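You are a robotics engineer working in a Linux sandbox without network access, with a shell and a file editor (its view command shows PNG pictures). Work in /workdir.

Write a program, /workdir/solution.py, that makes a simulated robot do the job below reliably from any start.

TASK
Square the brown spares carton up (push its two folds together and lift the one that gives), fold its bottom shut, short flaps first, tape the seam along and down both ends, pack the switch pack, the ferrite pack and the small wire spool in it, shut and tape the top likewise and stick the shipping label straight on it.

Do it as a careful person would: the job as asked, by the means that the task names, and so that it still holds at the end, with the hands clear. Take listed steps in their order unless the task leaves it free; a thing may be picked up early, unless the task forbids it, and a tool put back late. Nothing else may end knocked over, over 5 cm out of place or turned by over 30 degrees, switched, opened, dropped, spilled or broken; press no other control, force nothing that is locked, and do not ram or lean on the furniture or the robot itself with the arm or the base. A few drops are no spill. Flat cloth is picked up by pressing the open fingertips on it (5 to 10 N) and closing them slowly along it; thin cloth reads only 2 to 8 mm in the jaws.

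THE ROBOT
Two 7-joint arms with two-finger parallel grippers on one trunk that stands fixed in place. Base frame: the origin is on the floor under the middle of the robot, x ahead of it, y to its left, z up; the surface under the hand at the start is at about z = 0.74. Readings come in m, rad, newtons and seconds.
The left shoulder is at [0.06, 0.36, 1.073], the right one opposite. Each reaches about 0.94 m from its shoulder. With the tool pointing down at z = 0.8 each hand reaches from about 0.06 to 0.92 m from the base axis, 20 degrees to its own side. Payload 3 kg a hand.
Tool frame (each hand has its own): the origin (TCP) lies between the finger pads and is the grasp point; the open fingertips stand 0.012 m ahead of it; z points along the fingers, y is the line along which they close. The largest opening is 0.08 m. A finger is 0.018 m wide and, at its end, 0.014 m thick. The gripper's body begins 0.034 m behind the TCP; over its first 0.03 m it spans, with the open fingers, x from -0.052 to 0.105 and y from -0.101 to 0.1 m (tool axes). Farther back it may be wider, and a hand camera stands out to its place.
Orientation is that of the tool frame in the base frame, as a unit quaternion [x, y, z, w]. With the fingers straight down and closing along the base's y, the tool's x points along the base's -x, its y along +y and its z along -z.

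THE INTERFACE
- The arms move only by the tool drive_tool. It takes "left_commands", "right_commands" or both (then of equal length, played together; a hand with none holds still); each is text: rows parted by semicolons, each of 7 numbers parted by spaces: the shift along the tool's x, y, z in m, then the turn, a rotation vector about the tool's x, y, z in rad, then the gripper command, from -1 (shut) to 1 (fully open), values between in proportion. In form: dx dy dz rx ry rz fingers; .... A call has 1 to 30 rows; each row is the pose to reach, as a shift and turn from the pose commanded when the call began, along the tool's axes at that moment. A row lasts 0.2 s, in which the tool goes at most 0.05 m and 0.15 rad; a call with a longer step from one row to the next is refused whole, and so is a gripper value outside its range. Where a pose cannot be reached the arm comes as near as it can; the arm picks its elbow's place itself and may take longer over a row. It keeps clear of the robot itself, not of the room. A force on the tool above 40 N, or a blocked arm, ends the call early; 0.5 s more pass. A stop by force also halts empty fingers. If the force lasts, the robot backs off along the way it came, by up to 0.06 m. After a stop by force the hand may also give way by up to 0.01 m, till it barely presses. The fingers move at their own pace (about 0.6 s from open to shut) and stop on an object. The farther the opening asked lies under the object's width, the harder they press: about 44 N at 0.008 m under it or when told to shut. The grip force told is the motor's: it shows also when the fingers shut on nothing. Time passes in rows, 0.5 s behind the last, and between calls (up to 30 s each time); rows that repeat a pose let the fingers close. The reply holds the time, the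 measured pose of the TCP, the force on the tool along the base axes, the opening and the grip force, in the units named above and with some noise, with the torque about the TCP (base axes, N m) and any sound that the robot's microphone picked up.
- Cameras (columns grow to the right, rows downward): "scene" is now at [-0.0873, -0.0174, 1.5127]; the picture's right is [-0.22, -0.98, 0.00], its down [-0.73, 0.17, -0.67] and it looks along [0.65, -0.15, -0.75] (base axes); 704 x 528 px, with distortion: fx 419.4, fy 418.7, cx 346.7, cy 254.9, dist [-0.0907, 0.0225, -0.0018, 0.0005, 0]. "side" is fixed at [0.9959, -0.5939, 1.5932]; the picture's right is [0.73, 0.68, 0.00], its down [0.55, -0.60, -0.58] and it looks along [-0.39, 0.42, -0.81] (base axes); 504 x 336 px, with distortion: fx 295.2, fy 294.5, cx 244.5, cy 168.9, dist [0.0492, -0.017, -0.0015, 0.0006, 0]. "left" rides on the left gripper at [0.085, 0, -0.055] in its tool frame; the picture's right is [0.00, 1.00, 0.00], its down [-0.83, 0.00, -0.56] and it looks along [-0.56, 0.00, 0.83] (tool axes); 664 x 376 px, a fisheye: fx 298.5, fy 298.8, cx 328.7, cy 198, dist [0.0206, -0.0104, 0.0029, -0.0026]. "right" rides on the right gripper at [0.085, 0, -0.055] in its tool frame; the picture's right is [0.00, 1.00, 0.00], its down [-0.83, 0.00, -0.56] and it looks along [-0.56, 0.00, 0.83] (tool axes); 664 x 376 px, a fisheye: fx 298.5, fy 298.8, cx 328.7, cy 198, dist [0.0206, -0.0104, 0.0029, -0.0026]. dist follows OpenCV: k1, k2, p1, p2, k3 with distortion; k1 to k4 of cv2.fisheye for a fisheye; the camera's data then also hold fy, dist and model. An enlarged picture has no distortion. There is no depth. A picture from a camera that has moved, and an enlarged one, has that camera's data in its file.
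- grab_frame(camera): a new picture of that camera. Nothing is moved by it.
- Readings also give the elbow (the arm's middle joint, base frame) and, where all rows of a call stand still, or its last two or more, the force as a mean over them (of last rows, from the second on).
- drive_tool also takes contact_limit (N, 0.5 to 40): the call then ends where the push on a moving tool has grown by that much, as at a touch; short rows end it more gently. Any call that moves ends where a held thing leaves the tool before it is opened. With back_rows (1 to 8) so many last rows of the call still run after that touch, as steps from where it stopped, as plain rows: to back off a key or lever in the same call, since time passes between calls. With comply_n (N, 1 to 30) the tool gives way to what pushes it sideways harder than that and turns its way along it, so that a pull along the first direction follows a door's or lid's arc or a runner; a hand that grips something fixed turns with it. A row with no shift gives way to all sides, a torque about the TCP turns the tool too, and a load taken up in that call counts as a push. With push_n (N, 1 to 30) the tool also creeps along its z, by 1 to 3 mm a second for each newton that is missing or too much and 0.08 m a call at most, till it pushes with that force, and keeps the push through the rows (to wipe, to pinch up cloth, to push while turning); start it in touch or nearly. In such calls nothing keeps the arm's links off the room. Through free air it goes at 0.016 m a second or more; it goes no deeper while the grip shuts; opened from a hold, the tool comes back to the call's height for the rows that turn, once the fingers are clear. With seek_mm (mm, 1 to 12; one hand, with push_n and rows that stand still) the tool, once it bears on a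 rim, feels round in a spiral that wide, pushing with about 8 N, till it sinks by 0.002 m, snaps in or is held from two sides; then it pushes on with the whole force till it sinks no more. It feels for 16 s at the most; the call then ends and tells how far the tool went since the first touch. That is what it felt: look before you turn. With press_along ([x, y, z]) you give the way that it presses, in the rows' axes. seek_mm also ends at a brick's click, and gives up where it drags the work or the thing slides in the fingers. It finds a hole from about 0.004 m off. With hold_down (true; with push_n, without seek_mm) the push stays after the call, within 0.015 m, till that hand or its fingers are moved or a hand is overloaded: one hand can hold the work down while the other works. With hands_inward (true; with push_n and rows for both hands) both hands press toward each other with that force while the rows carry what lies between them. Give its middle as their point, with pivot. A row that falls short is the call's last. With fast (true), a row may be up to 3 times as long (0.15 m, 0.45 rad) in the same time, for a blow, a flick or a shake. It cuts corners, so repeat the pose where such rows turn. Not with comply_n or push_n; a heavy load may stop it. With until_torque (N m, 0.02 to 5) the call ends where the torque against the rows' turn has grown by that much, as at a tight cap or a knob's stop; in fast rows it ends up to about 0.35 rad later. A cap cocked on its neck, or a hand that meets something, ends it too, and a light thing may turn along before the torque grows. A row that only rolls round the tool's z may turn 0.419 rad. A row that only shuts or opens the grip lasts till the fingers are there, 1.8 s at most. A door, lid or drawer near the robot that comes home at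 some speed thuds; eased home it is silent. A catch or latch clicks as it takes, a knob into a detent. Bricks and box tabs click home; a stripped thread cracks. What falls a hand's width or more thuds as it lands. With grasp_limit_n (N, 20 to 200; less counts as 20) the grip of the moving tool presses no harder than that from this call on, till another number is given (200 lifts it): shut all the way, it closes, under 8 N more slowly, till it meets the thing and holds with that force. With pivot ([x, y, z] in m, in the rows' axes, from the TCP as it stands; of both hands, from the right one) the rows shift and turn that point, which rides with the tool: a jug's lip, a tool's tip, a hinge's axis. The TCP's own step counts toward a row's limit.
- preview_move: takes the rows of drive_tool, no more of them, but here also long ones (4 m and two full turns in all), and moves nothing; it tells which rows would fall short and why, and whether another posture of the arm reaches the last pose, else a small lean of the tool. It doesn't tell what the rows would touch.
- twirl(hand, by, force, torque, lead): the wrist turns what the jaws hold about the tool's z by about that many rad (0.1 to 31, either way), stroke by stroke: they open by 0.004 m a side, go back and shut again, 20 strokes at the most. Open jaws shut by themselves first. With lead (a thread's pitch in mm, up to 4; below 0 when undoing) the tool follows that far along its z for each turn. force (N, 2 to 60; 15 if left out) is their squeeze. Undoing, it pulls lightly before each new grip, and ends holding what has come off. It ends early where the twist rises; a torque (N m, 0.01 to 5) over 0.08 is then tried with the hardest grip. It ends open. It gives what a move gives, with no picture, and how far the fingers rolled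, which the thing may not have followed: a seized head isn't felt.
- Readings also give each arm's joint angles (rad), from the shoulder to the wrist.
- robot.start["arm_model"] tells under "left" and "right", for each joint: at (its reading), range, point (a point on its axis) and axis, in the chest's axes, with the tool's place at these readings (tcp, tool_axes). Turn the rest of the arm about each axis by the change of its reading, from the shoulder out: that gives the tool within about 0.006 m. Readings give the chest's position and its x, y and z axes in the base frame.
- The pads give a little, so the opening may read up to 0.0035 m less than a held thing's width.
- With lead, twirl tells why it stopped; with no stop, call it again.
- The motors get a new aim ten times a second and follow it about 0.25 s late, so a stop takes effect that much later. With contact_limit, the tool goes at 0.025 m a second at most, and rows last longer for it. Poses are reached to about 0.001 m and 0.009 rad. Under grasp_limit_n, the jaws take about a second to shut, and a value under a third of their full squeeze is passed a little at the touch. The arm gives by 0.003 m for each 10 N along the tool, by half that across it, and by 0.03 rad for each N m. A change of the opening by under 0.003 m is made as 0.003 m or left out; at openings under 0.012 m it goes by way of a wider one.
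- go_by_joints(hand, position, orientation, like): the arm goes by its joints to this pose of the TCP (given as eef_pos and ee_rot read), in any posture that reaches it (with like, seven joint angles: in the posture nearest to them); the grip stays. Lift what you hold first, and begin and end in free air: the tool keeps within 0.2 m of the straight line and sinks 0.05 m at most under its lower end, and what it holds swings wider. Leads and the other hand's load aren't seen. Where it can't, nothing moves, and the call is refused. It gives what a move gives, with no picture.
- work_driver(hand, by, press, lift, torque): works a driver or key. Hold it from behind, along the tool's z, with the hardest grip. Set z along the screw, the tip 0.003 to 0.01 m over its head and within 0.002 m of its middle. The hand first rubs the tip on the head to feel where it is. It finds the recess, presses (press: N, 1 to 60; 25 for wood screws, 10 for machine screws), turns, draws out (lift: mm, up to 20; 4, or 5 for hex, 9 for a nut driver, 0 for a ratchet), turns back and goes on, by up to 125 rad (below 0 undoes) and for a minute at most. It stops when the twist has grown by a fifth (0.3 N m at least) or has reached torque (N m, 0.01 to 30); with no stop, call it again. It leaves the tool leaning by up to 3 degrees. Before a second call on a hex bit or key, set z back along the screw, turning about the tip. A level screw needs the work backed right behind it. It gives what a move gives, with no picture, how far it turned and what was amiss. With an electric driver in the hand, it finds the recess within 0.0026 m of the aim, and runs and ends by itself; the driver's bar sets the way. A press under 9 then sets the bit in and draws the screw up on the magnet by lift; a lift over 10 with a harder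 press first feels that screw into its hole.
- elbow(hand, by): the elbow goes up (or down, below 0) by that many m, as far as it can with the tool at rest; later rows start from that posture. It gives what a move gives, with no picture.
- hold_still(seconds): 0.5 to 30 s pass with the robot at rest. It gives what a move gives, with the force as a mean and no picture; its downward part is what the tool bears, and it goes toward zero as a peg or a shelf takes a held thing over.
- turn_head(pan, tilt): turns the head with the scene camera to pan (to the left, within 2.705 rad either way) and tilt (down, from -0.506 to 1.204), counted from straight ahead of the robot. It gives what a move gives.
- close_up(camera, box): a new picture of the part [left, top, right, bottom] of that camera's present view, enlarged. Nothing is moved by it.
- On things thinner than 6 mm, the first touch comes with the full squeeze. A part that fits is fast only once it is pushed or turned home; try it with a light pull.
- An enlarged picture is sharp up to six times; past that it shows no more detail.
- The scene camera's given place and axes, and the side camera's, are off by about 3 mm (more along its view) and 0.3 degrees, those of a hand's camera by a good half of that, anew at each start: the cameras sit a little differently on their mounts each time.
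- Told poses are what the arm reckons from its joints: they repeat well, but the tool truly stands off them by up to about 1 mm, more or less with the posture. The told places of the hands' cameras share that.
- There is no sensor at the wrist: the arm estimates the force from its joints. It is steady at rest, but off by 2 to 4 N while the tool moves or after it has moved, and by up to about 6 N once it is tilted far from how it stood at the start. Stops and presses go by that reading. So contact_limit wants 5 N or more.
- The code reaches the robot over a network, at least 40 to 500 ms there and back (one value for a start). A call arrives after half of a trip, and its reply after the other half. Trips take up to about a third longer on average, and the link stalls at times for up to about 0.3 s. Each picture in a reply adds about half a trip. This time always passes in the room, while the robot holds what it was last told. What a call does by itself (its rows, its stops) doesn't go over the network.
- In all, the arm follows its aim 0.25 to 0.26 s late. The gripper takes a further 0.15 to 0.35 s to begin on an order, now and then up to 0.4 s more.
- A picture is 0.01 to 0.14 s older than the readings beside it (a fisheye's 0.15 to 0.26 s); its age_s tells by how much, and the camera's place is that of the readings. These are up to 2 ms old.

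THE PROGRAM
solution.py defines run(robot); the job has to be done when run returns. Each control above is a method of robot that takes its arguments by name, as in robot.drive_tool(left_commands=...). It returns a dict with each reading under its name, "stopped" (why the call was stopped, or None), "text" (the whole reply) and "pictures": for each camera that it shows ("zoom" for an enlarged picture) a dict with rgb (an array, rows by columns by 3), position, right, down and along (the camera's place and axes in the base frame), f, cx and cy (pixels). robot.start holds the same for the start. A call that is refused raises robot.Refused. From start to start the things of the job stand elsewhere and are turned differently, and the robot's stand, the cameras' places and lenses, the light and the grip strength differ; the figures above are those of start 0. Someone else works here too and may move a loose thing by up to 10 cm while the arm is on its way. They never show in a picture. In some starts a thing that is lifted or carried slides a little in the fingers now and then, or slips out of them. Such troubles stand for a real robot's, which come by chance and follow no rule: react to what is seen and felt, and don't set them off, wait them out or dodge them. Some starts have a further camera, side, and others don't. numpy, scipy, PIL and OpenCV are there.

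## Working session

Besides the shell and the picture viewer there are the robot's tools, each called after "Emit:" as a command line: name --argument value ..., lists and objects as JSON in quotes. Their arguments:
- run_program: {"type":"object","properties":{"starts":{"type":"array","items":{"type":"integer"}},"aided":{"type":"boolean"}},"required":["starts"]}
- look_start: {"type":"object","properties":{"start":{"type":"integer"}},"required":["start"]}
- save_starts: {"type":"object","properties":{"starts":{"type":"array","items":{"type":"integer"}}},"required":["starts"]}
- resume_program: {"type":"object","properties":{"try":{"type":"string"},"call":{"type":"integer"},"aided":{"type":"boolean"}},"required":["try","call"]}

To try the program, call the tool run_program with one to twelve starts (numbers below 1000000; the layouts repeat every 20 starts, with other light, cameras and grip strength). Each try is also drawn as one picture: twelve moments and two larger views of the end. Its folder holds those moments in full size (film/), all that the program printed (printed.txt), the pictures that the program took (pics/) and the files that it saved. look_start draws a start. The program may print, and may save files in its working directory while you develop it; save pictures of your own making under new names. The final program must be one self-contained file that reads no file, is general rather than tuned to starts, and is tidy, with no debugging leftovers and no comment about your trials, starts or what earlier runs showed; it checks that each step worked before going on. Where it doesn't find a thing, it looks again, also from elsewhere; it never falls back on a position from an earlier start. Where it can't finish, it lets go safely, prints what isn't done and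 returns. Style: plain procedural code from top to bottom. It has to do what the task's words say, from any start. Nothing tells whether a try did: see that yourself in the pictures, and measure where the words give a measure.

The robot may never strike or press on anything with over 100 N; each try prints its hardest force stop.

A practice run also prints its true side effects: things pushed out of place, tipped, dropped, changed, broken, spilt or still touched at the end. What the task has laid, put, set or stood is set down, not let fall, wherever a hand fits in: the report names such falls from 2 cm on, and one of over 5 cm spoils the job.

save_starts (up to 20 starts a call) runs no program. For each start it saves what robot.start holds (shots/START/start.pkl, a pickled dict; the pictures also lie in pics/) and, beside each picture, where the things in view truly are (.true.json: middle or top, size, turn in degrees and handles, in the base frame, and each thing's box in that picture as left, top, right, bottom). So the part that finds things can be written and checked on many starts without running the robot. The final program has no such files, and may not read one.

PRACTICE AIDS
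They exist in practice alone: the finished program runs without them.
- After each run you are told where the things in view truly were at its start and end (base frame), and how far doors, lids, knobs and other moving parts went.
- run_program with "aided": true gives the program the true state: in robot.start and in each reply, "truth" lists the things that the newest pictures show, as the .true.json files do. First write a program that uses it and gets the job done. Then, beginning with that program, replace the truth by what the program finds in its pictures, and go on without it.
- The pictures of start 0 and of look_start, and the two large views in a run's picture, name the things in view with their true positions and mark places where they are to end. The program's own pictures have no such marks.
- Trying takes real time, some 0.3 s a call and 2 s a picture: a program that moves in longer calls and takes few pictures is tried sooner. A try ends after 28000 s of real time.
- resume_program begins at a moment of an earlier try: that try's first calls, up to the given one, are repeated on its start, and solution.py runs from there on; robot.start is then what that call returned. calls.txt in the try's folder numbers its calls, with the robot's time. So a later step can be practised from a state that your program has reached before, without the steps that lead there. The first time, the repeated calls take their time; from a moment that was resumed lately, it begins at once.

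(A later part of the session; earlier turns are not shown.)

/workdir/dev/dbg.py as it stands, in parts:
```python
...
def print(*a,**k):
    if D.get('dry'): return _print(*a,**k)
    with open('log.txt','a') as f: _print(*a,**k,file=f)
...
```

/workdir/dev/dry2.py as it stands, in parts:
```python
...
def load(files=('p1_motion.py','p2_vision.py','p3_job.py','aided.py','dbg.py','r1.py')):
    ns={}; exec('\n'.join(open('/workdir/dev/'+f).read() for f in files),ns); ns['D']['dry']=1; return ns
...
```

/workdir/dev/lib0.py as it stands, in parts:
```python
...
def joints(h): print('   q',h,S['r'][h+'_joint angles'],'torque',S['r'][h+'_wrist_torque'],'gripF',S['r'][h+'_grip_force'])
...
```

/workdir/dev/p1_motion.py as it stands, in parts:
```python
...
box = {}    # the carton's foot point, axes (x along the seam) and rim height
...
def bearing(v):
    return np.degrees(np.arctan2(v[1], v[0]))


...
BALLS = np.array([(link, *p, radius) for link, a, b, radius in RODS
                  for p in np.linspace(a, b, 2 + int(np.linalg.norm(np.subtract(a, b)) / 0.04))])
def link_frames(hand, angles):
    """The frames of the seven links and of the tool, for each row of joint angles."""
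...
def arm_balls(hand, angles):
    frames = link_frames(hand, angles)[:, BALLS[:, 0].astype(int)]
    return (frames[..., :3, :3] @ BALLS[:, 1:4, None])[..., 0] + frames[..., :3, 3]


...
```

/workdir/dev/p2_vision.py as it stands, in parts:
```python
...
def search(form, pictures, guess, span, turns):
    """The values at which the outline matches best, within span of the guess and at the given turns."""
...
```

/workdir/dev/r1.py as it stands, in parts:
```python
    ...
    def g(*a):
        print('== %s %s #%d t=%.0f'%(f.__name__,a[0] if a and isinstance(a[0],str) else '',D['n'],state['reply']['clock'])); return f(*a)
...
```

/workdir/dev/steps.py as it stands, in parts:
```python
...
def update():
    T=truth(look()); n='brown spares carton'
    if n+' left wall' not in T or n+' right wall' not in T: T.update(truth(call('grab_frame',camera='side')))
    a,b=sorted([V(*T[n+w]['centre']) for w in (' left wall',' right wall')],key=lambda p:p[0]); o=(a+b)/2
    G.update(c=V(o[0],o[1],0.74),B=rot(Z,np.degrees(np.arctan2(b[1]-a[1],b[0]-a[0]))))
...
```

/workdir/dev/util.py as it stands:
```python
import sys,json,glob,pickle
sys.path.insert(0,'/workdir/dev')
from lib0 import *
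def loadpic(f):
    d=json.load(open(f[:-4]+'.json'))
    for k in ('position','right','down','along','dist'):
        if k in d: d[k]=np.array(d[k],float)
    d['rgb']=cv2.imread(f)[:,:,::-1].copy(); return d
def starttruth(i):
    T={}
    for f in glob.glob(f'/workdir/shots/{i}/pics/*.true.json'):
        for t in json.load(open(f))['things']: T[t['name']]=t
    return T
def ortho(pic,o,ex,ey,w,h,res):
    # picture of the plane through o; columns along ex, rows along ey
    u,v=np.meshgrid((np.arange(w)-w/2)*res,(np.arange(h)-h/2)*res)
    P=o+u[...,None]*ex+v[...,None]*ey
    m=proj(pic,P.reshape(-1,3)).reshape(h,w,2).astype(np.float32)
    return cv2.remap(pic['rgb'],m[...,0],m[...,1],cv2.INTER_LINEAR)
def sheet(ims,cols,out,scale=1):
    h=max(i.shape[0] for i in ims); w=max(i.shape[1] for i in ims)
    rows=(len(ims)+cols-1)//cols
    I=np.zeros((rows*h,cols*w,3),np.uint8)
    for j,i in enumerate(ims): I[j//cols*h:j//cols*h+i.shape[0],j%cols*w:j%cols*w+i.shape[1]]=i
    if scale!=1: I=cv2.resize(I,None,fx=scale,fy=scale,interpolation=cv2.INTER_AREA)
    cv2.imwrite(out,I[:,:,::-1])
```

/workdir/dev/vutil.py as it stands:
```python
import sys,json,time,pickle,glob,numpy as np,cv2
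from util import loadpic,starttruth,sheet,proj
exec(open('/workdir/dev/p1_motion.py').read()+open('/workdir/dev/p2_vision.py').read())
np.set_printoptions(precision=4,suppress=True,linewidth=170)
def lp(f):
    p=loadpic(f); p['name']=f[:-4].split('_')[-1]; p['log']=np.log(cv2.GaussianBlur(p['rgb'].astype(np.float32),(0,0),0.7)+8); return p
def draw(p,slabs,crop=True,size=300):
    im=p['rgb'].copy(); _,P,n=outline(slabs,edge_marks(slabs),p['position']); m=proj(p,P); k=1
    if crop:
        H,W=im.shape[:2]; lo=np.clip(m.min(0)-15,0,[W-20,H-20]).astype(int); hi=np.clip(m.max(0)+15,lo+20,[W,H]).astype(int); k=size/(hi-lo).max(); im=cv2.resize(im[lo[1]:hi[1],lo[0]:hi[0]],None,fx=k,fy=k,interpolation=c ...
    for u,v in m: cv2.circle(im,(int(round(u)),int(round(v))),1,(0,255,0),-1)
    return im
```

View /workdir/pics/a.png

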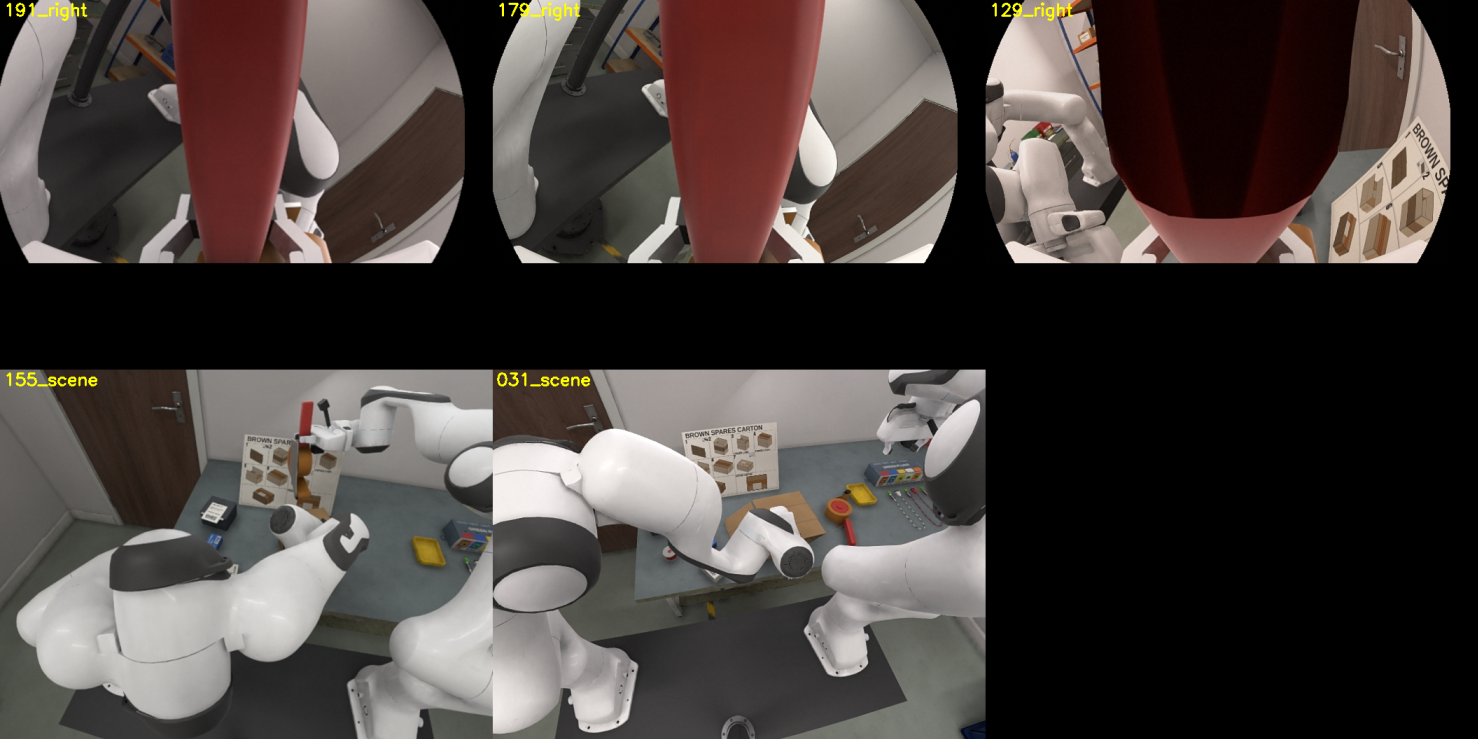

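```bash
cd /workdir/dev && cat > t32.py <<'EOF'
from vutil import *
def J(run): return {l[0]:l for l in map(eval,open('/workdir/runs/%s/joints.txt'%run))}
if __name__=='__main__':
  for run,ns in (('067_start38',range(114,120)),('067_start33',range(103,110)),('067_start20',range(113,120))):
    j=J(run)
    for n in ns:
        T=link_frames('right',np.array(j[n][4])[None])[0,7]; print(run[4:],n,j[n][1][:6],j[n][2],T[:3,3],T[:3,2].round(3))
EOF
python3 t32.py; cd ..; grep -h "lifted\|hanging\|^#.* standing" runs/067_start2[058]/log.txt | sed -e 's/R \[.*w0.0[0-9]* //' | cut -c1-200; grep -h "tape gun/" runs/067_start33/log.txt | head -4; for s in 20 25 26 28 29 33 38; do grep "^(1[12][0-9]," runs/067_start$s/joints.txt | tail -1 | cut -d'[' -f2; done
```

```text
start38 114 grab_f 216.8 [ 0.6291 -0.6686  0.8164] [ 0.002  0.001 -1.   ]
start38 115 drive_ 218.1 [ 0.6292 -0.6679  0.7969] [ 0.003  0.002 -1.   ]
start38 116 drive_ 220.6 [ 0.6292 -0.6679  0.757 ] [ 0.002  0.002 -1.   ]
start38 117 drive_ 222.1 [ 0.628  -0.6685  0.7567] [ 0.002 -0.001 -1.   ]
start38 118 drive_ 223.7 [ 0.6288 -0.6682  0.7864] [-0.006 -0.002 -1.   ]
start38 119 drive_ 225.9 [ 0.6285 -0.6681  0.9566] [-0.004  0.002 -1.   ]
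start33 103 grab_f 190.0 [ 0.5828 -0.4668  0.8162] [-0.003  0.    -1.   ]
start33 104 drive_ 191.7 [ 0.5828 -0.4665  0.7965] [-0.004 -0.001 -1.   ]
start33 105 drive_ 193.8 [ 0.5837 -0.4658  0.7564] [-0.001 -0.    -1.   ]
start33 106 drive_ 195.2 [ 0.5833 -0.4657  0.7562] [-0.003  0.    -1.   ]
start33 107 drive_ 196.7 [ 0.5839 -0.4667  0.7871] [-0.002  0.    -1.   ]
start33 108 drive_ 198.9 [ 0.5831 -0.4666  0.9571] [-0.006  0.001 -1.   ]
start33 109 drive_ 204.1 [ 0.7757 -0.0443  1.1221] [-0.238  0.971  0.002]
start20 113 grab_f 225.3 [ 0.5784 -0.6664  0.8164] [ 0.003  0.004 -1.   ]
start20 114 drive_ 226.9 [ 0.5785 -0.6649  0.7964] [ 0.002  0.004 -1.   ]
start20 115 drive_ 229.1 [ 0.5784 -0.6657  0.7567] [ 0.004  0.004 -1.   ]
start20 116 drive_ 230.5 [ 0.5791 -0.6656  0.7574] [ 0.004  0.    -1.   ]
start20 117 drive_ 232.2 [ 0.5779 -0.6664  0.787 ] [-0.007 -0.001 -1.   ]
start20 118 drive_ 234.4 [ 0.5781 -0.6659  0.9572] [-0.001  0.002 -1.   ]
start20 119 drive_ 239.5 [ 0.735  -0.1851  1.1221] [-0.324  0.946 -0.001]
#39 lifted t=69 L [ 0.5334 -0.3171  0.9094] [ 0.6  2.4 -0.8] w0.0032 None bb=-6 bt=-1 bw=156 fb=0 ft=2 lb=-0 lt=-1 lw=24 rb=0 rt=1 rw=24
#42 hanging t=76 L [ 0.4955 -0.2363  0.9769] [-1.8  1.2  0.5] w0.0032 ([0.495, -0.337, 0.864], 18.0, 86) bb=-4 bt=-1 bw=140 fb=0 ft=1 lb=-0 lt=-1 lw=40 rb=0 rw=40
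#46 standing t=81 L [ 0.4963 -0.2362  1.0352] [ 0.8 -0.4 -0.5] w0.0522 ([0.489, -0.334, 0.861], 19.0, 90) bb=-2 bt=-1 bw=145 fb=0 ft=1 lb=-0 lt=-1 lw=35 rb=0 rw=35
#28 lifted t=45 L [ 0.5807 -0.2539  0.9102] [ 1.4 -1.5  0.3] w0.0032 ([0.642, -0.208, 0.793], -94.0, 27) bb=-8 bt=-1 bw=154 fb=0 ft=2 lb=-0 lt=-1 lw=26 rb=0 rw=26
#31 hanging t=52 L [ 0.5589 -0.2285  0.9769] [-0.5  0.8 -0.1] w0.0032 ([0.535, -0.325, 0.861], 4.0, 84) bb=-6 bt=-1 bw=140 fb=0 ft=1 lb=-0 lt=-1 lw=40 rb=0 rw=40
#35 standing t=57 L [ 0.5574 -0.2285  1.0342] [ 0.2  0.5 -0.5] w0.0520 ([0.526, -0.321, 0.861], 4.0, 90) bb=-4 bt=-1 bw=145 fb=0 ft=1 lb=-0 lt=-1 lw=35 rb=0 rw=35
#41 lifted t=72 L [ 0.3785 -0.1158  0.9117] [ 0.9  0.6 -4.6] w0.0033 None bb=-7 bt=-1 bw=154 fb=0 ft=2 lb=-0 lt=-1 lw=26 rb=0 rt=1 rw=26
#44 hanging t=79 L [ 0.4306 -0.0933  0.9764] [1.4 0.  0.6] w0.0033 ([0.442, -0.194, 0.864], 24.0, 85) bb=-5 bt=-1 bw=140 fb=0 ft=1 lb=-0 lt=-1 lw=40 rb=0 rw=40
#48 standing t=85 L [ 0.4297 -0.0934  1.035 ] [-0.5 -0.1 -2. ] w0.0522 ([0.434, -0.193, 0.861], 24.0, 90) bb=-3 bt=-1 bw=144 fb=0 ft=1 lb=-0 lt=-1 lw=36 rb=0 rw=36
  see#2 tape gun/0 s q0.96 (0.645 -0.454) -6  [t0:0.04]
  see#101 tape gun/0 r q0.89 (0.633 -0.454) -5 ERR -0.2 0.9 0.6 [t2:0.35 t1:0.24]
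  see#103 tape gun/0 r q0.72 (0.633 -0.454) -5 ERR -0.4 1.0 0.6 [t2:0.64 t3:0.54]
  see#166 tape gun/0 s q0.48 (0.877 -0.086) 14  [t2:0.55 t1:0.34]
-1.183, -1.264, 1.927, 1.639, 1.897, 0.565, -0.885], 
1.644, 1.038, -0.953, 1.524, 1.829, 0.625, -1.337], 
-1.215, -1.258, 1.941, 1.609, 1.874, 0.56, -0.874], 
-0.995, -0.874, 1.986, 2.11, 2.094, 0.368, -1.326], 
-1.251, -1.075, 2.075, 1.689, 1.869, 0.459, -1.079], 
-1.189, -0.93, 1.927, 2.068, 2.089, 0.689, -1.546], 
-1.223, -1.258, 1.948, 1.597, 1.887, 0.555, -0.895], 
```

```bash
cd /workdir/dev && cat > t33.py <<'EOF'
from t32 import *
import re
def states(run):
    st={}; f=open('/workdir/runs/%s/states2.pkl'%run,'rb')
    try:
        while 1: n,v=pickle.load(f); st[n]=v
    except EOFError: return st
if __name__=='__main__':
  for s in (20,25,26,28,29,33,38):
    run='067_start%d'%s; j=J(run); L=open('/workdir/runs/%s/log.txt'%run).read()
    m=re.search(r'#(\d+) along',L); n=int(m.group(1)) if m else 152
    a,b,c,l=pickle.loads(states(run)[n]); box.update(c)
    B=(arm_balls('left',np.array(j[n][3])[None])[0]-box['foot'])@box['axes']; g=B[:,1]-BALLS[:,4]
    print(s,box['foot'][:2],round(bearing(box['axes'][:,0])),j[n][3],' '.join('%d:%.3f'%(k,g[BALLS[:,0]==k].min()) for k in range(2,8)),B[BALLS[:,0]<7][g[BALLS[:,0]<7].argmin()].round(2),re.findall(r'plan fold_long_flaps (\S+)',L))
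EOF
python3 t33.py
```

```text
20 [ 0.528  -0.2676] 19 [-1.14, -1.089, 1.895, 1.906, 2.082, 0.852, -1.494] 2:0.528 3:0.415 4:0.195 5:0.158 6:0.116 7:0.068 [-0.04  0.16  0.28] ['0.42']
25 [ 0.5862 -0.2716] 4 [1.567, 0.883, -0.948, 1.7, 1.805, 0.922, -1.758] 2:0.420 3:0.302 4:0.178 5:0.142 6:0.116 7:0.068 [-0.04  0.16  0.28] []
26 [ 0.5352 -0.2719] 20 [-1.166, -1.086, 1.916, 1.873, 2.065, 0.824, -1.47] 2:0.539 3:0.426 4:0.196 5:0.160 6:0.116 7:0.068 [-0.04  0.16  0.28] ['0.42']
28 [ 0.4782 -0.1261] 23 [-0.897, -0.724, 1.806, 2.367, 2.122, 0.707, -1.805] 2:0.476 3:0.368 4:0.175 5:0.139 6:0.116 7:0.068 [-0.04  0.16  0.28] ['0.41']
29 [ 0.5339 -0.2465] 17 [-1.232, -0.894, 2.016, 1.944, 1.997, 0.773, -1.649] 2:0.503 3:0.385 4:0.186 5:0.149 6:0.117 7:0.068 [-0.04  0.16  0.28] ['0.39']
33 [ 0.5619 -0.108 ] 14 [-1.246, -0.808, 1.843, 2.225, 1.974, 1.025, -1.923] 2:0.363 3:0.240 4:0.163 5:0.134 6:0.117 7:0.069 [-0.04  0.16  0.28] []
38 [ 0.5335 -0.2748] 19 [-1.175, -1.077, 1.92, 1.868, 2.051, 0.843, -1.491] 2:0.529 3:0.415 4:0.194 5:0.158 6:0.115 7:0.067 [-0.04  0.16  0.28] ['0.34']
```

```bash
cd /workdir/dev && wc -l *.py && cat p1_motion.py
```

```text
    17 aided.py
    60 caps.py
    89 dbg.py
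    34 dry.py
    71 dry2.py
    18 e1.py
    23 e10.py
    20 e11.py
    50 e12.py
    40 e13.py
    36 e14.py
    56 e15.py
    68 e16.py
    19 e17.py
    18 e18.py
     7 e19.py
    25 e2.py
     9 e20.py
    14 e21.py
     9 e22.py
     5 e23.py
     5 e24.py
    11 e25.py
    12 e26.py
    17 e27.py
    16 e28.py
    12 e29.py
    30 e3.py
    16 e30.py
    15 e31.py
    14 e32.py
     5 e33.py
    10 e34.py
     9 e35.py
     3 e36.py
     7 e37.py
     6 e38.py
    20 e4.py
    22 e5.py
    17 e6.py
    24 e7.py
    21 e8.py
    23 e9.py
    29 fitik.py
     9 fitik2.py
    21 kin.py
   200 lib0.py
   397 p1_motion.py
   322 p2_vision.py
   743 p3_job.py
    19 r1.py
    10 rect.py
     8 sheet.py
   205 steps.py
    26 study1.py
    12 t1.py
    17 t10.py
    11 t11.py
    23 t12.py
    10 t13.py
    13 t14.py
    13 t15.py
    16 t16.py
    11 t17.py
     7 t2.py
    10 t20.py
    10 t21.py
     5 t22.py
    24 t23.py
    13 t24.py
    20 t25.py
    27 t26.py
     9 t27.py
    10 t28.py
    15 t29.py
    10 t3.py
    20 t30.py
    22 t31.py
     7 t32.py
    14 t33.py
    13 t4.py
    15 t5.py
     4 t6.py
    16 t7.py
    22 t8.py
     7 t9.py
    26 util.py
    12 vutil.py
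    18 x1.py
    36 x2.py
    20 x3.py
    28 x4.py
  3558 total
"""Sets up, tapes, packs, closes and labels the brown spares carton with two arms."""
import itertools

import cv2
import numpy as np
from scipy.optimize import least_squares
from scipy.spatial.transform import Rotation

X, Y, Z = np.eye(3)
HANDS = ('left', 'right')
SIDE = {'left': 1, 'right': -1}
OTHER = {'left': 'right', 'right': 'left'}
TABLE = 0.74

# The carton, from hinge to hinge; its rim stands high while it rests on its top flaps.
HALF_LENGTH, HALF_WIDTH, FLAP, SKIN = 0.1117, 0.0767, 0.075, 0.00175
HIGH_RIM, LOW_RIM, TALL = 0.167, 0.091, 0.169

state = {}  # the robot, its last reply, and what each hand was last told
room = {}   # where the things of the job were last seen
lies = {}   # and in which of their forms they lay
box = {}    # the carton's foot point, axes (x along the seam) and rim height


# ---------------------------------------------------------------- geometry

def vec(*values):
    return np.array(values, float)


def unit(v):
    return np.asarray(v, float) / np.linalg.norm(v)


def rot(axis, degrees):
    return Rotation.from_rotvec(unit(axis) * np.radians(degrees)).as_matrix()


def sincos(degrees):
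    return np.sin(np.radians(degrees)), np.cos(np.radians(degrees))


def bearing(v):
    return np.degrees(np.arctan2(v[1], v[0]))


def wrap(angle, period=360):
    return (angle + period / 2) % period - period / 2


def tool(fingers, closing):
    z = unit(fingers)
    y = unit(closing - z * (closing @ z))
    return np.stack([np.cross(y, z), y, z], 1)


def lean(camera_side, degrees=0, toward=None):
    """Fingers down with the camera on the given side; the wrist then leans toward a level direction."""
    toward = camera_side if toward is None else toward
    return rot(np.cross(Z, toward), degrees) @ tool(-Z, np.cross(-Z, camera_side))


def turn_between(a, b):
    return cv2.Rodrigues(a.T @ b)[0].ravel()


def mix(a, b, share):
    return a[0] + (b[0] - a[0]) * share, a[1] @ cv2.Rodrigues(turn_between(a[1], b[1]) * share)[0]


def shifted(pose, by):
    return pose[0] + by, pose[1]


def up(pose, by):
    return shifted(pose, by * Z)


def back(pose, by):
    return shifted(pose, -by * pose[1][:, 2])


def on_box(*point):
    return box['foot'] + box['axes'] @ vec(*point)


def placed(pose):
    return on_box(*pose[0]), box['axes'] @ pose[1]


# ---------------------------------------------------------------- moving the hands

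def check(holds, trouble):
    if not holds:
        raise RuntimeError(trouble)


def call(name, **arguments):
    try:
        reply = getattr(state['robot'], name)(**arguments)
    except state['robot'].Refused as refusal:
        raise RuntimeError('a move was refused (%s)' % refusal)
    if 'left_eef_pos' in reply:
        state['reply'] = reply
    return reply


def reading(hand, name):
    return np.array(state['reply'][hand + '_' + name])


def pose_of(hand):
    return reading(hand, 'eef_pos'), Rotation.from_quat(reading(hand, 'ee_rot')).as_matrix()


def force(hand):
    return reading(hand, 'ft_force')


def aim(hand):
    return state['aim'][hand]


def play(paths, grips=None, slack=0.008, **options):
    """Drives the hands through their poses, one row a pose."""
    state['grip'].update(grips or {})
    count = max(len(path) for path in paths.values())
    for first in range(0, count, 30):
        commands, ends = {}, {}
        for hand, path in paths.items():
            rows = (path + path[-1:] * count)[first:min(count, first + 30)]
            origin, axes = aim(hand)
            commands[hand + '_commands'] = ';'.join(
                ' '.join('%.5f' % v for v in [*axes.T @ (p - origin), *turn_between(axes, r), state['grip'][hand]])
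                for p, r in rows)
            ends[hand] = rows[-1]
        reply = call('drive_tool', **commands, **options)
        state['aim'].update(ends)
        state['heard'] += ''.join(line for line in reply['text'].split('\n') if 'heard' in line)
        missed = max(np.linalg.norm(aim(hand)[0] - pose_of(hand)[0]) for hand in paths)
        if reply['stopped'] or ('out of reach' in reply['text'] and missed > slack):
            state['aim'].update({hand: pose_of(hand) for hand in HANDS})
            if reply['stopped'] and 'contact_limit' in options and 'left the tool' not in reply['stopped']:
                return reply
            raise RuntimeError('a move ended early (%s)' % (reply['stopped'] or 'out of reach'))
    for hand in paths:
        (point, axes), free = pose_of(hand), np.linalg.norm(force(hand)) < 5.5
        if free and np.linalg.norm(turn_between(aim(hand)[1], axes)) > 0.03:
            state['aim'][hand] = point, axes
        elif 'push_n' in options or (free and np.linalg.norm(aim(hand)[0] - point) > 0.0025):
            state['aim'][hand] = point, aim(hand)[1]
    return reply


def legs(goals, step, turn):
    """The hands' ways with equally many poses each, and the number of steps that each leg takes."""
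    count = max(len(way) for way in goals.values())
    ways = {hand: way + way[-1:] * (count - len(way)) for hand, way in goals.items()}
    steps = [max(max(np.linalg.norm(way[i + 1][0] - way[i][0]) / step,
                     np.linalg.norm(turn_between(way[i][1], way[i + 1][1])) / turn, 1e-6) for way in ways.values())
             for i in range(count - 1)]
    return ways, np.array(steps)


def go(goals, grips=None, step=0.045, **options):
    """Moves the hands together through their lists of poses, easing in and out."""
    ways, steps = legs({hand: [aim(hand)] + way for hand, way in goals.items()}, step, 0.14 * min(1, step / 0.02) ** 0.5)
    ends = np.r_[0, np.cumsum(steps)]
    pace = [0.5] + [1.0] * max(0, int(np.ceil(ends[-1] - 1.2))) + [0.5, 0.2]
    marks = np.cumsum(pace) / sum(pace) * ends[-1]
    leg = np.clip(np.searchsorted(ends, marks) - 1, 0, len(steps) - 1)
    return play({hand: [mix(way[i], way[i + 1], (mark - ends[i]) / steps[i]) for i, mark in zip(leg, marks)]
                 for hand, way in ways.items()}, grips, **options)


def move(hand, *poses, grip=None, **options):
    return go({hand: list(poses)}, None if grip is None else {hand: grip}, **options)


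def set_grips(grips, **options):
    return play({hand: [aim(hand)] * 2 for hand in grips}, grips, **options)


def downward(hand):
    return [float(v) for v in aim(hand)[1].T @ -Z]


def bear_down(hand, newtons):
    """The hand presses down where it is, and keeps pressing till it is next moved."""
    play({hand: [aim(hand)] * 8}, push_n=newtons, press_along=downward(hand), hold_down=True)


def come_to(hand, pose):
    """Goes the last bit of the way to a thing gently; nothing may be met on it."""
    move(hand, pose, contact_limit=12)
    check(np.linalg.norm(pose_of(hand)[0] - pose[0]) < 0.005, 'the %s hand has met something' % hand)


def take_hold(hand, name, least, most, newtons=200):
    set_grips({hand: -1}, grasp_limit_n=newtons)
    check(least < reading(hand, 'width') < most, 'the %s is not in the jaws' % name)
    state['held'][hand] = name, aim(hand)


def release(hand, opening):
    state['held'].pop(hand, None)
    set_grips({hand: opening})


# ---------------------------------------------------------------- choosing the arms' postures

# Each link's length, offset and twist (modified Denavit-Hartenberg), and its shape as rods with a radius.
LINKS = [(0, 0.333, 0), (0, 0, -1), (0, 0.316, 1), (0.0825, 0, 1), (-0.0825, 0.384, -1), (0, 0, 1), (0.088, 0, 1)]
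SENSE = {'left': vec(-1, 1, -1, -1, -1, -1, -1), 'right': vec(1, 1, 1, -1, 1, -1, 1)}
RODS = [(0, (0, 0, -.2), (0, 0, -.05), .075), (1, (0, 0, -.06), (0, 0, .06), .075),
        (2, (0, 0, -.22), (0, 0, -.07), .06), (3, (0, 0, -.06), (0, 0, .06), .06), (4, (0, 0, -.31), (0, 0, -.21), .06),
        (4, (0, .08, -.2), (0, .08, -.06), .028), (4, (0, .04, 0), (0, .08, 0), .048), (5, (0, 0, -.03), (0, 0, .012), .048),
        (6, (0, 0, -.04), (0, 0, .07), .044), (7, (0, -.08, -.07), (0, .08, -.07), .028),
        (7, (-.036, 0, -.068), (.094, 0, -.07), .018)]
BALLS = np.array([(link, *p, radius) for link, a, b, radius in RODS
                  for p in np.linspace(a, b, 2 + int(np.linalg.norm(np.subtract(a, b)) / 0.04))])


def link_frames(hand, angles):
    """The frames of the seven links and of the tool, for each row of joint angles."""
    angles = angles * SENSE[hand] + vec(0, 0, 0, 0, 0, np.pi, -SIDE[hand] * np.pi / 4)
    frame, frames = np.eye(4), []
    frame[:3, 3] = 0.06, 0.36 * SIDE[hand], 0.74
    for (length, offset, twist), angle in zip(LINKS, angles.T):
        c, s, level = np.cos(angle), np.sin(angle), 1 - abs(twist)
        link = np.zeros((len(angle), 4, 4))
        link[:, 0, 0], link[:, 0, 1], link[:, 1, 0], link[:, 1, 1] = c, -s, s * level, c * level
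        link[:, 2, 0], link[:, 2, 1] = s * twist, c * twist
        link[:, :3, 2], link[:, :, 3] = (0, -twist, level), (length, -offset * twist, offset * level, 1)
        frame = frame @ link
        frames.append(frame)
    flange = np.eye(4)
    flange[:3, :3], flange[2, 3] = rot(Z, -135 * SIDE[hand]), 0.207
    return np.stack(frames + [frame @ flange], 1)


def reach(hand, angles, pose, rounds):
    """Takes each posture to the pose by the least joint motion, as the arm does; also gives the miss."""
    for _ in range(rounds):
        frames = link_frames(hand, angles)
        tcp = frames[:, 7, :3, 3]
        miss = np.c_[pose[0] - tcp, Rotation.from_matrix(pose[1] @ frames[:, 7, :3, :3].transpose(0, 2, 1)).as_rotvec()]
        axes = frames[:, :7, :3, 2] * SENSE[hand][:, None]
        gain = np.concatenate([np.cross(axes, tcp[:, None] - frames[:, :7, :3, 3]), axes], 2)
        change = (gain @ np.linalg.solve(gain.transpose(0, 2, 1) @ gain + 1e-4 * np.eye(6), miss[..., None]))[..., 0]
        angles = angles + change * np.minimum(1, 0.4 / (abs(change).max(1, keepdims=True) + 1e-9))
    return angles, np.linalg.norm(miss[:, :3], axis=1)


def arm_balls(hand, angles):
    frames = link_frames(hand, angles)[:, BALLS[:, 0].astype(int)]
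    return (frames[..., :3, :3] @ BALLS[:, 1:4, None])[..., 0] + frames[..., :3, 3]


def room_gap(points):
    """How far the points lie from the things on the table, the carton and the instruction board."""
    local = (points - box['foot']) @ box['axes']
    carton = np.linalg.norm(np.maximum(abs(local) - vec(0.12, 0.12, box['top']), 0), axis=-1)
    board = (room['back'] - points[..., 0]) * 0.94 + (points[..., 2] - TABLE) * 0.34
    return np.minimum(np.minimum(points[..., 2] - TABLE - 0.05, carton), np.maximum(board, points[..., 2] - TABLE - 0.27))


def lack(value, wanted):
    return (np.maximum(0, wanted - value) / wanted) ** 2


def follow(hand, angles, way):
    """Follows the way from each posture; gives the postures on it and a cost for all that gets tight."""
    limits = state['limits']
    trail, cost = [], np.zeros((5, len(angles)))
    for pose in way:
        before = angles
        angles, miss = reach(hand, angles, pose, 3)
        margin = np.minimum(angles - limits[:, 0], limits[:, 1] - angles).min(1)
        links = abs(BALLS[:, 0] - 3.5) < 2
        gap = (room_gap(arm_balls(hand, angles)[:, links]) - BALLS[links, 4]).min(1)
        cost = np.maximum(cost, [lack(margin, 0.3) + 4 * lack(margin, 0.15), lack(gap, 0.04), lack(0.9 - abs(angles - before).max(1), 0.6),
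                                 np.minimum(miss / 0.002, 10) ** 2, 0.3 * lack(angles[:, 5] + 0.5, 0.8) + lack(angles[:, 3] - 0.47, 0.5)])
        trail.append(angles)
    return np.array(trail), cost.sum(0)


def postures(hand, pose):
    """The arm's different postures that reach the pose."""
    seeds = np.array([(-0.8 * roll, 0.2, roll, 2.2, twist, 0.9, spin)
                      for roll in np.linspace(-1.8, 1.8, 10) for twist in (-1.3, 0, 1.3) for spin in (-2.6, -0.8, 1.0)])
    angles, miss = reach(hand, seeds, pose, 25)
    limits, found = state['limits'], []
    angles[:, 6] = wrap(angles[:, 6] - limits[6].mean(), 2 * np.pi) + limits[6].mean()
    for q in angles[(miss < 0.001) & (np.minimum(angles - limits[:, 0], limits[:, 1] - angles).min(1) > 0.1)]:
        if all(abs(q - other).max() > 0.15 for other in found):
            found.append(q)
    return np.array(found).reshape(-1, 7)


def dense(goals):
    ways, steps = legs(goals, 0.05, 0.2)
    return {hand: way[:1] + [mix(a, b, share) for a, b, n in zip(way, way[1:], np.ceil(steps).astype(int))
                             for share in np.arange(1, n + 1) / n] for hand, way in ways.items()}


def aloft(pose):
    """The pose raised so that the whole hand clears the carton."""
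    low = min((pose[1] @ vec(*p))[2] for p in [(0, 0, .012), (.11, 0, -.055), (-.052, 0, -.05), (0, .1, -.034), (0, -.1, -.034)])
    return up(pose, max(0, TABLE + max(box['top'], 0.1) + 0.02 - low - pose[0][2]))


def parked(hand, axes):
    return vec(0.45, 0.3 * SIDE[hand], 1.17), axes


def lookout(hand, *point):
    """A pose from which the hand's camera looks in on the carton, drawn toward the shoulder where that is far."""
    point, axes = placed((vec(*point), lean(SIDE[hand] * Y)))
    away = point - vec(0.06, 0.36 * SIDE[hand], point[2])
    return point - unit(away) * max(0, np.linalg.norm(away) - 0.68), axes


def crossing(hand, start, goal, paired):
    """The way over the top; hands that go together turn while they are well apart."""
    start, goal = aloft(start), aloft(goal)
    apart = [shifted(pose, max(0, 0.17 - SIDE[hand] * (pose[0] - box['foot'])[1]) * SIDE[hand] * Y) for pose in (start, goal)]
    return [start] + (apart if paired else []) + [goal]


def plan(goals, alone=False):
    """The least cost of following the ways, and for each hand the posture to begin from (None: as it stands)."""
    work, options = dense(goals), {}
    for hand in HANDS:
        now = reading(hand, 'joint angles')[None]
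        if hand not in goals:
            options[hand] = [(0, None, now)]
            continue
        entry, rest = work[hand][0], parked(hand, work[hand][0][1])
        options[hand] = []
        for angles, start in ((now, aim(hand)), (postures(hand, rest), rest)):
            if len(angles):
                lead = dense({hand: [start] + crossing(hand, start, entry, len(goals) > 1) + [entry]})[hand]
                trail, cost = follow(hand, angles, lead + work[hand])
                cost += 0.02 * abs(trail[-1, :, 2]) + (0 if angles is now else 0.1)
                options[hand] += [(cost[i], None if angles is now else angles[i], trail[-len(work[hand]):, i])
                                  for i in np.argsort(cost)[:10]]
    balls = {hand: [arm_balls(hand, trail[::2]) for _, _, trail in options[hand]] for hand in HANDS}
    best = (np.inf, {})
    for (left, a), (right, b) in itertools.product(*(zip(options[hand], balls[hand]) for hand in HANDS)):
        if left[0] + right[0] < best[0]:
            gaps = np.linalg.norm(a[:, :, None] - b[:, None], axis=-1) - BALLS[:, 4] - BALLS[:, 4, None]
            cost = left[0] + right[0] + (0 if alone else 2 * lack(gaps.min(), 0.05))
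            if cost < best[0]:
                best = cost, {'left': left[1], 'right': right[1]}
    return best


def easiest(goals_for, choices):
    """The first choice whose ways the arms follow with ease, or else the best of them."""
    costs = {}
    for choice in choices:
        costs[choice] = plan(goals_for(*choice))[0]
        if costs[choice] < 0.5:
            break
    return min(costs, key=costs.get)


def by_joints(hand, pose, like):
    call('go_by_joints', hand=hand, position=[float(v) for v in pose[0]], like=[float(v) for v in like],
         orientation=[float(v) for v in Rotation.from_matrix(pose[1]).as_quat()])
    state['aim'][hand] = pose


def rise(hands):
    """Takes the hands straight up till they clear the carton, and on toward their own sides."""
    go({hand: [aloft(aim(hand)), mix(aloft(aim(hand)), parked(hand, aim(hand)[1]), 0.7)] for hand in hands}, slack=0.1)


def bring(goals, grips=None):
    """Brings the hands over the top to the first pose of their ways, in postures that suit the whole ways."""
    starts = plan(goals)[1]
    changed = [hand for hand in goals if starts[hand] is not None]
    if changed:
        rise(changed)
    for hand in changed:
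        by_joints(hand, parked(hand, goals[hand][0][1]), starts[hand])
    go({hand: crossing(hand, aim(hand), way[0], len(goals) > 1) + way[:1] for hand, way in goals.items()}, grips)


def clear_away(*hands):
    """Takes free hands up and out to their sides, where they hide and hinder nothing."""
    for hand in hands:
        aside = vec(0.4, 0.6 * SIDE[hand], 1.15), lean(-X)
        if np.linalg.norm(aim(hand)[0] - aside[0]) > 0.02:
            rise([hand])
            by_joints(hand, aside, [-0.6, -0.45, 0.0, 2.32, 0.0, 1.27, -0.6])
```

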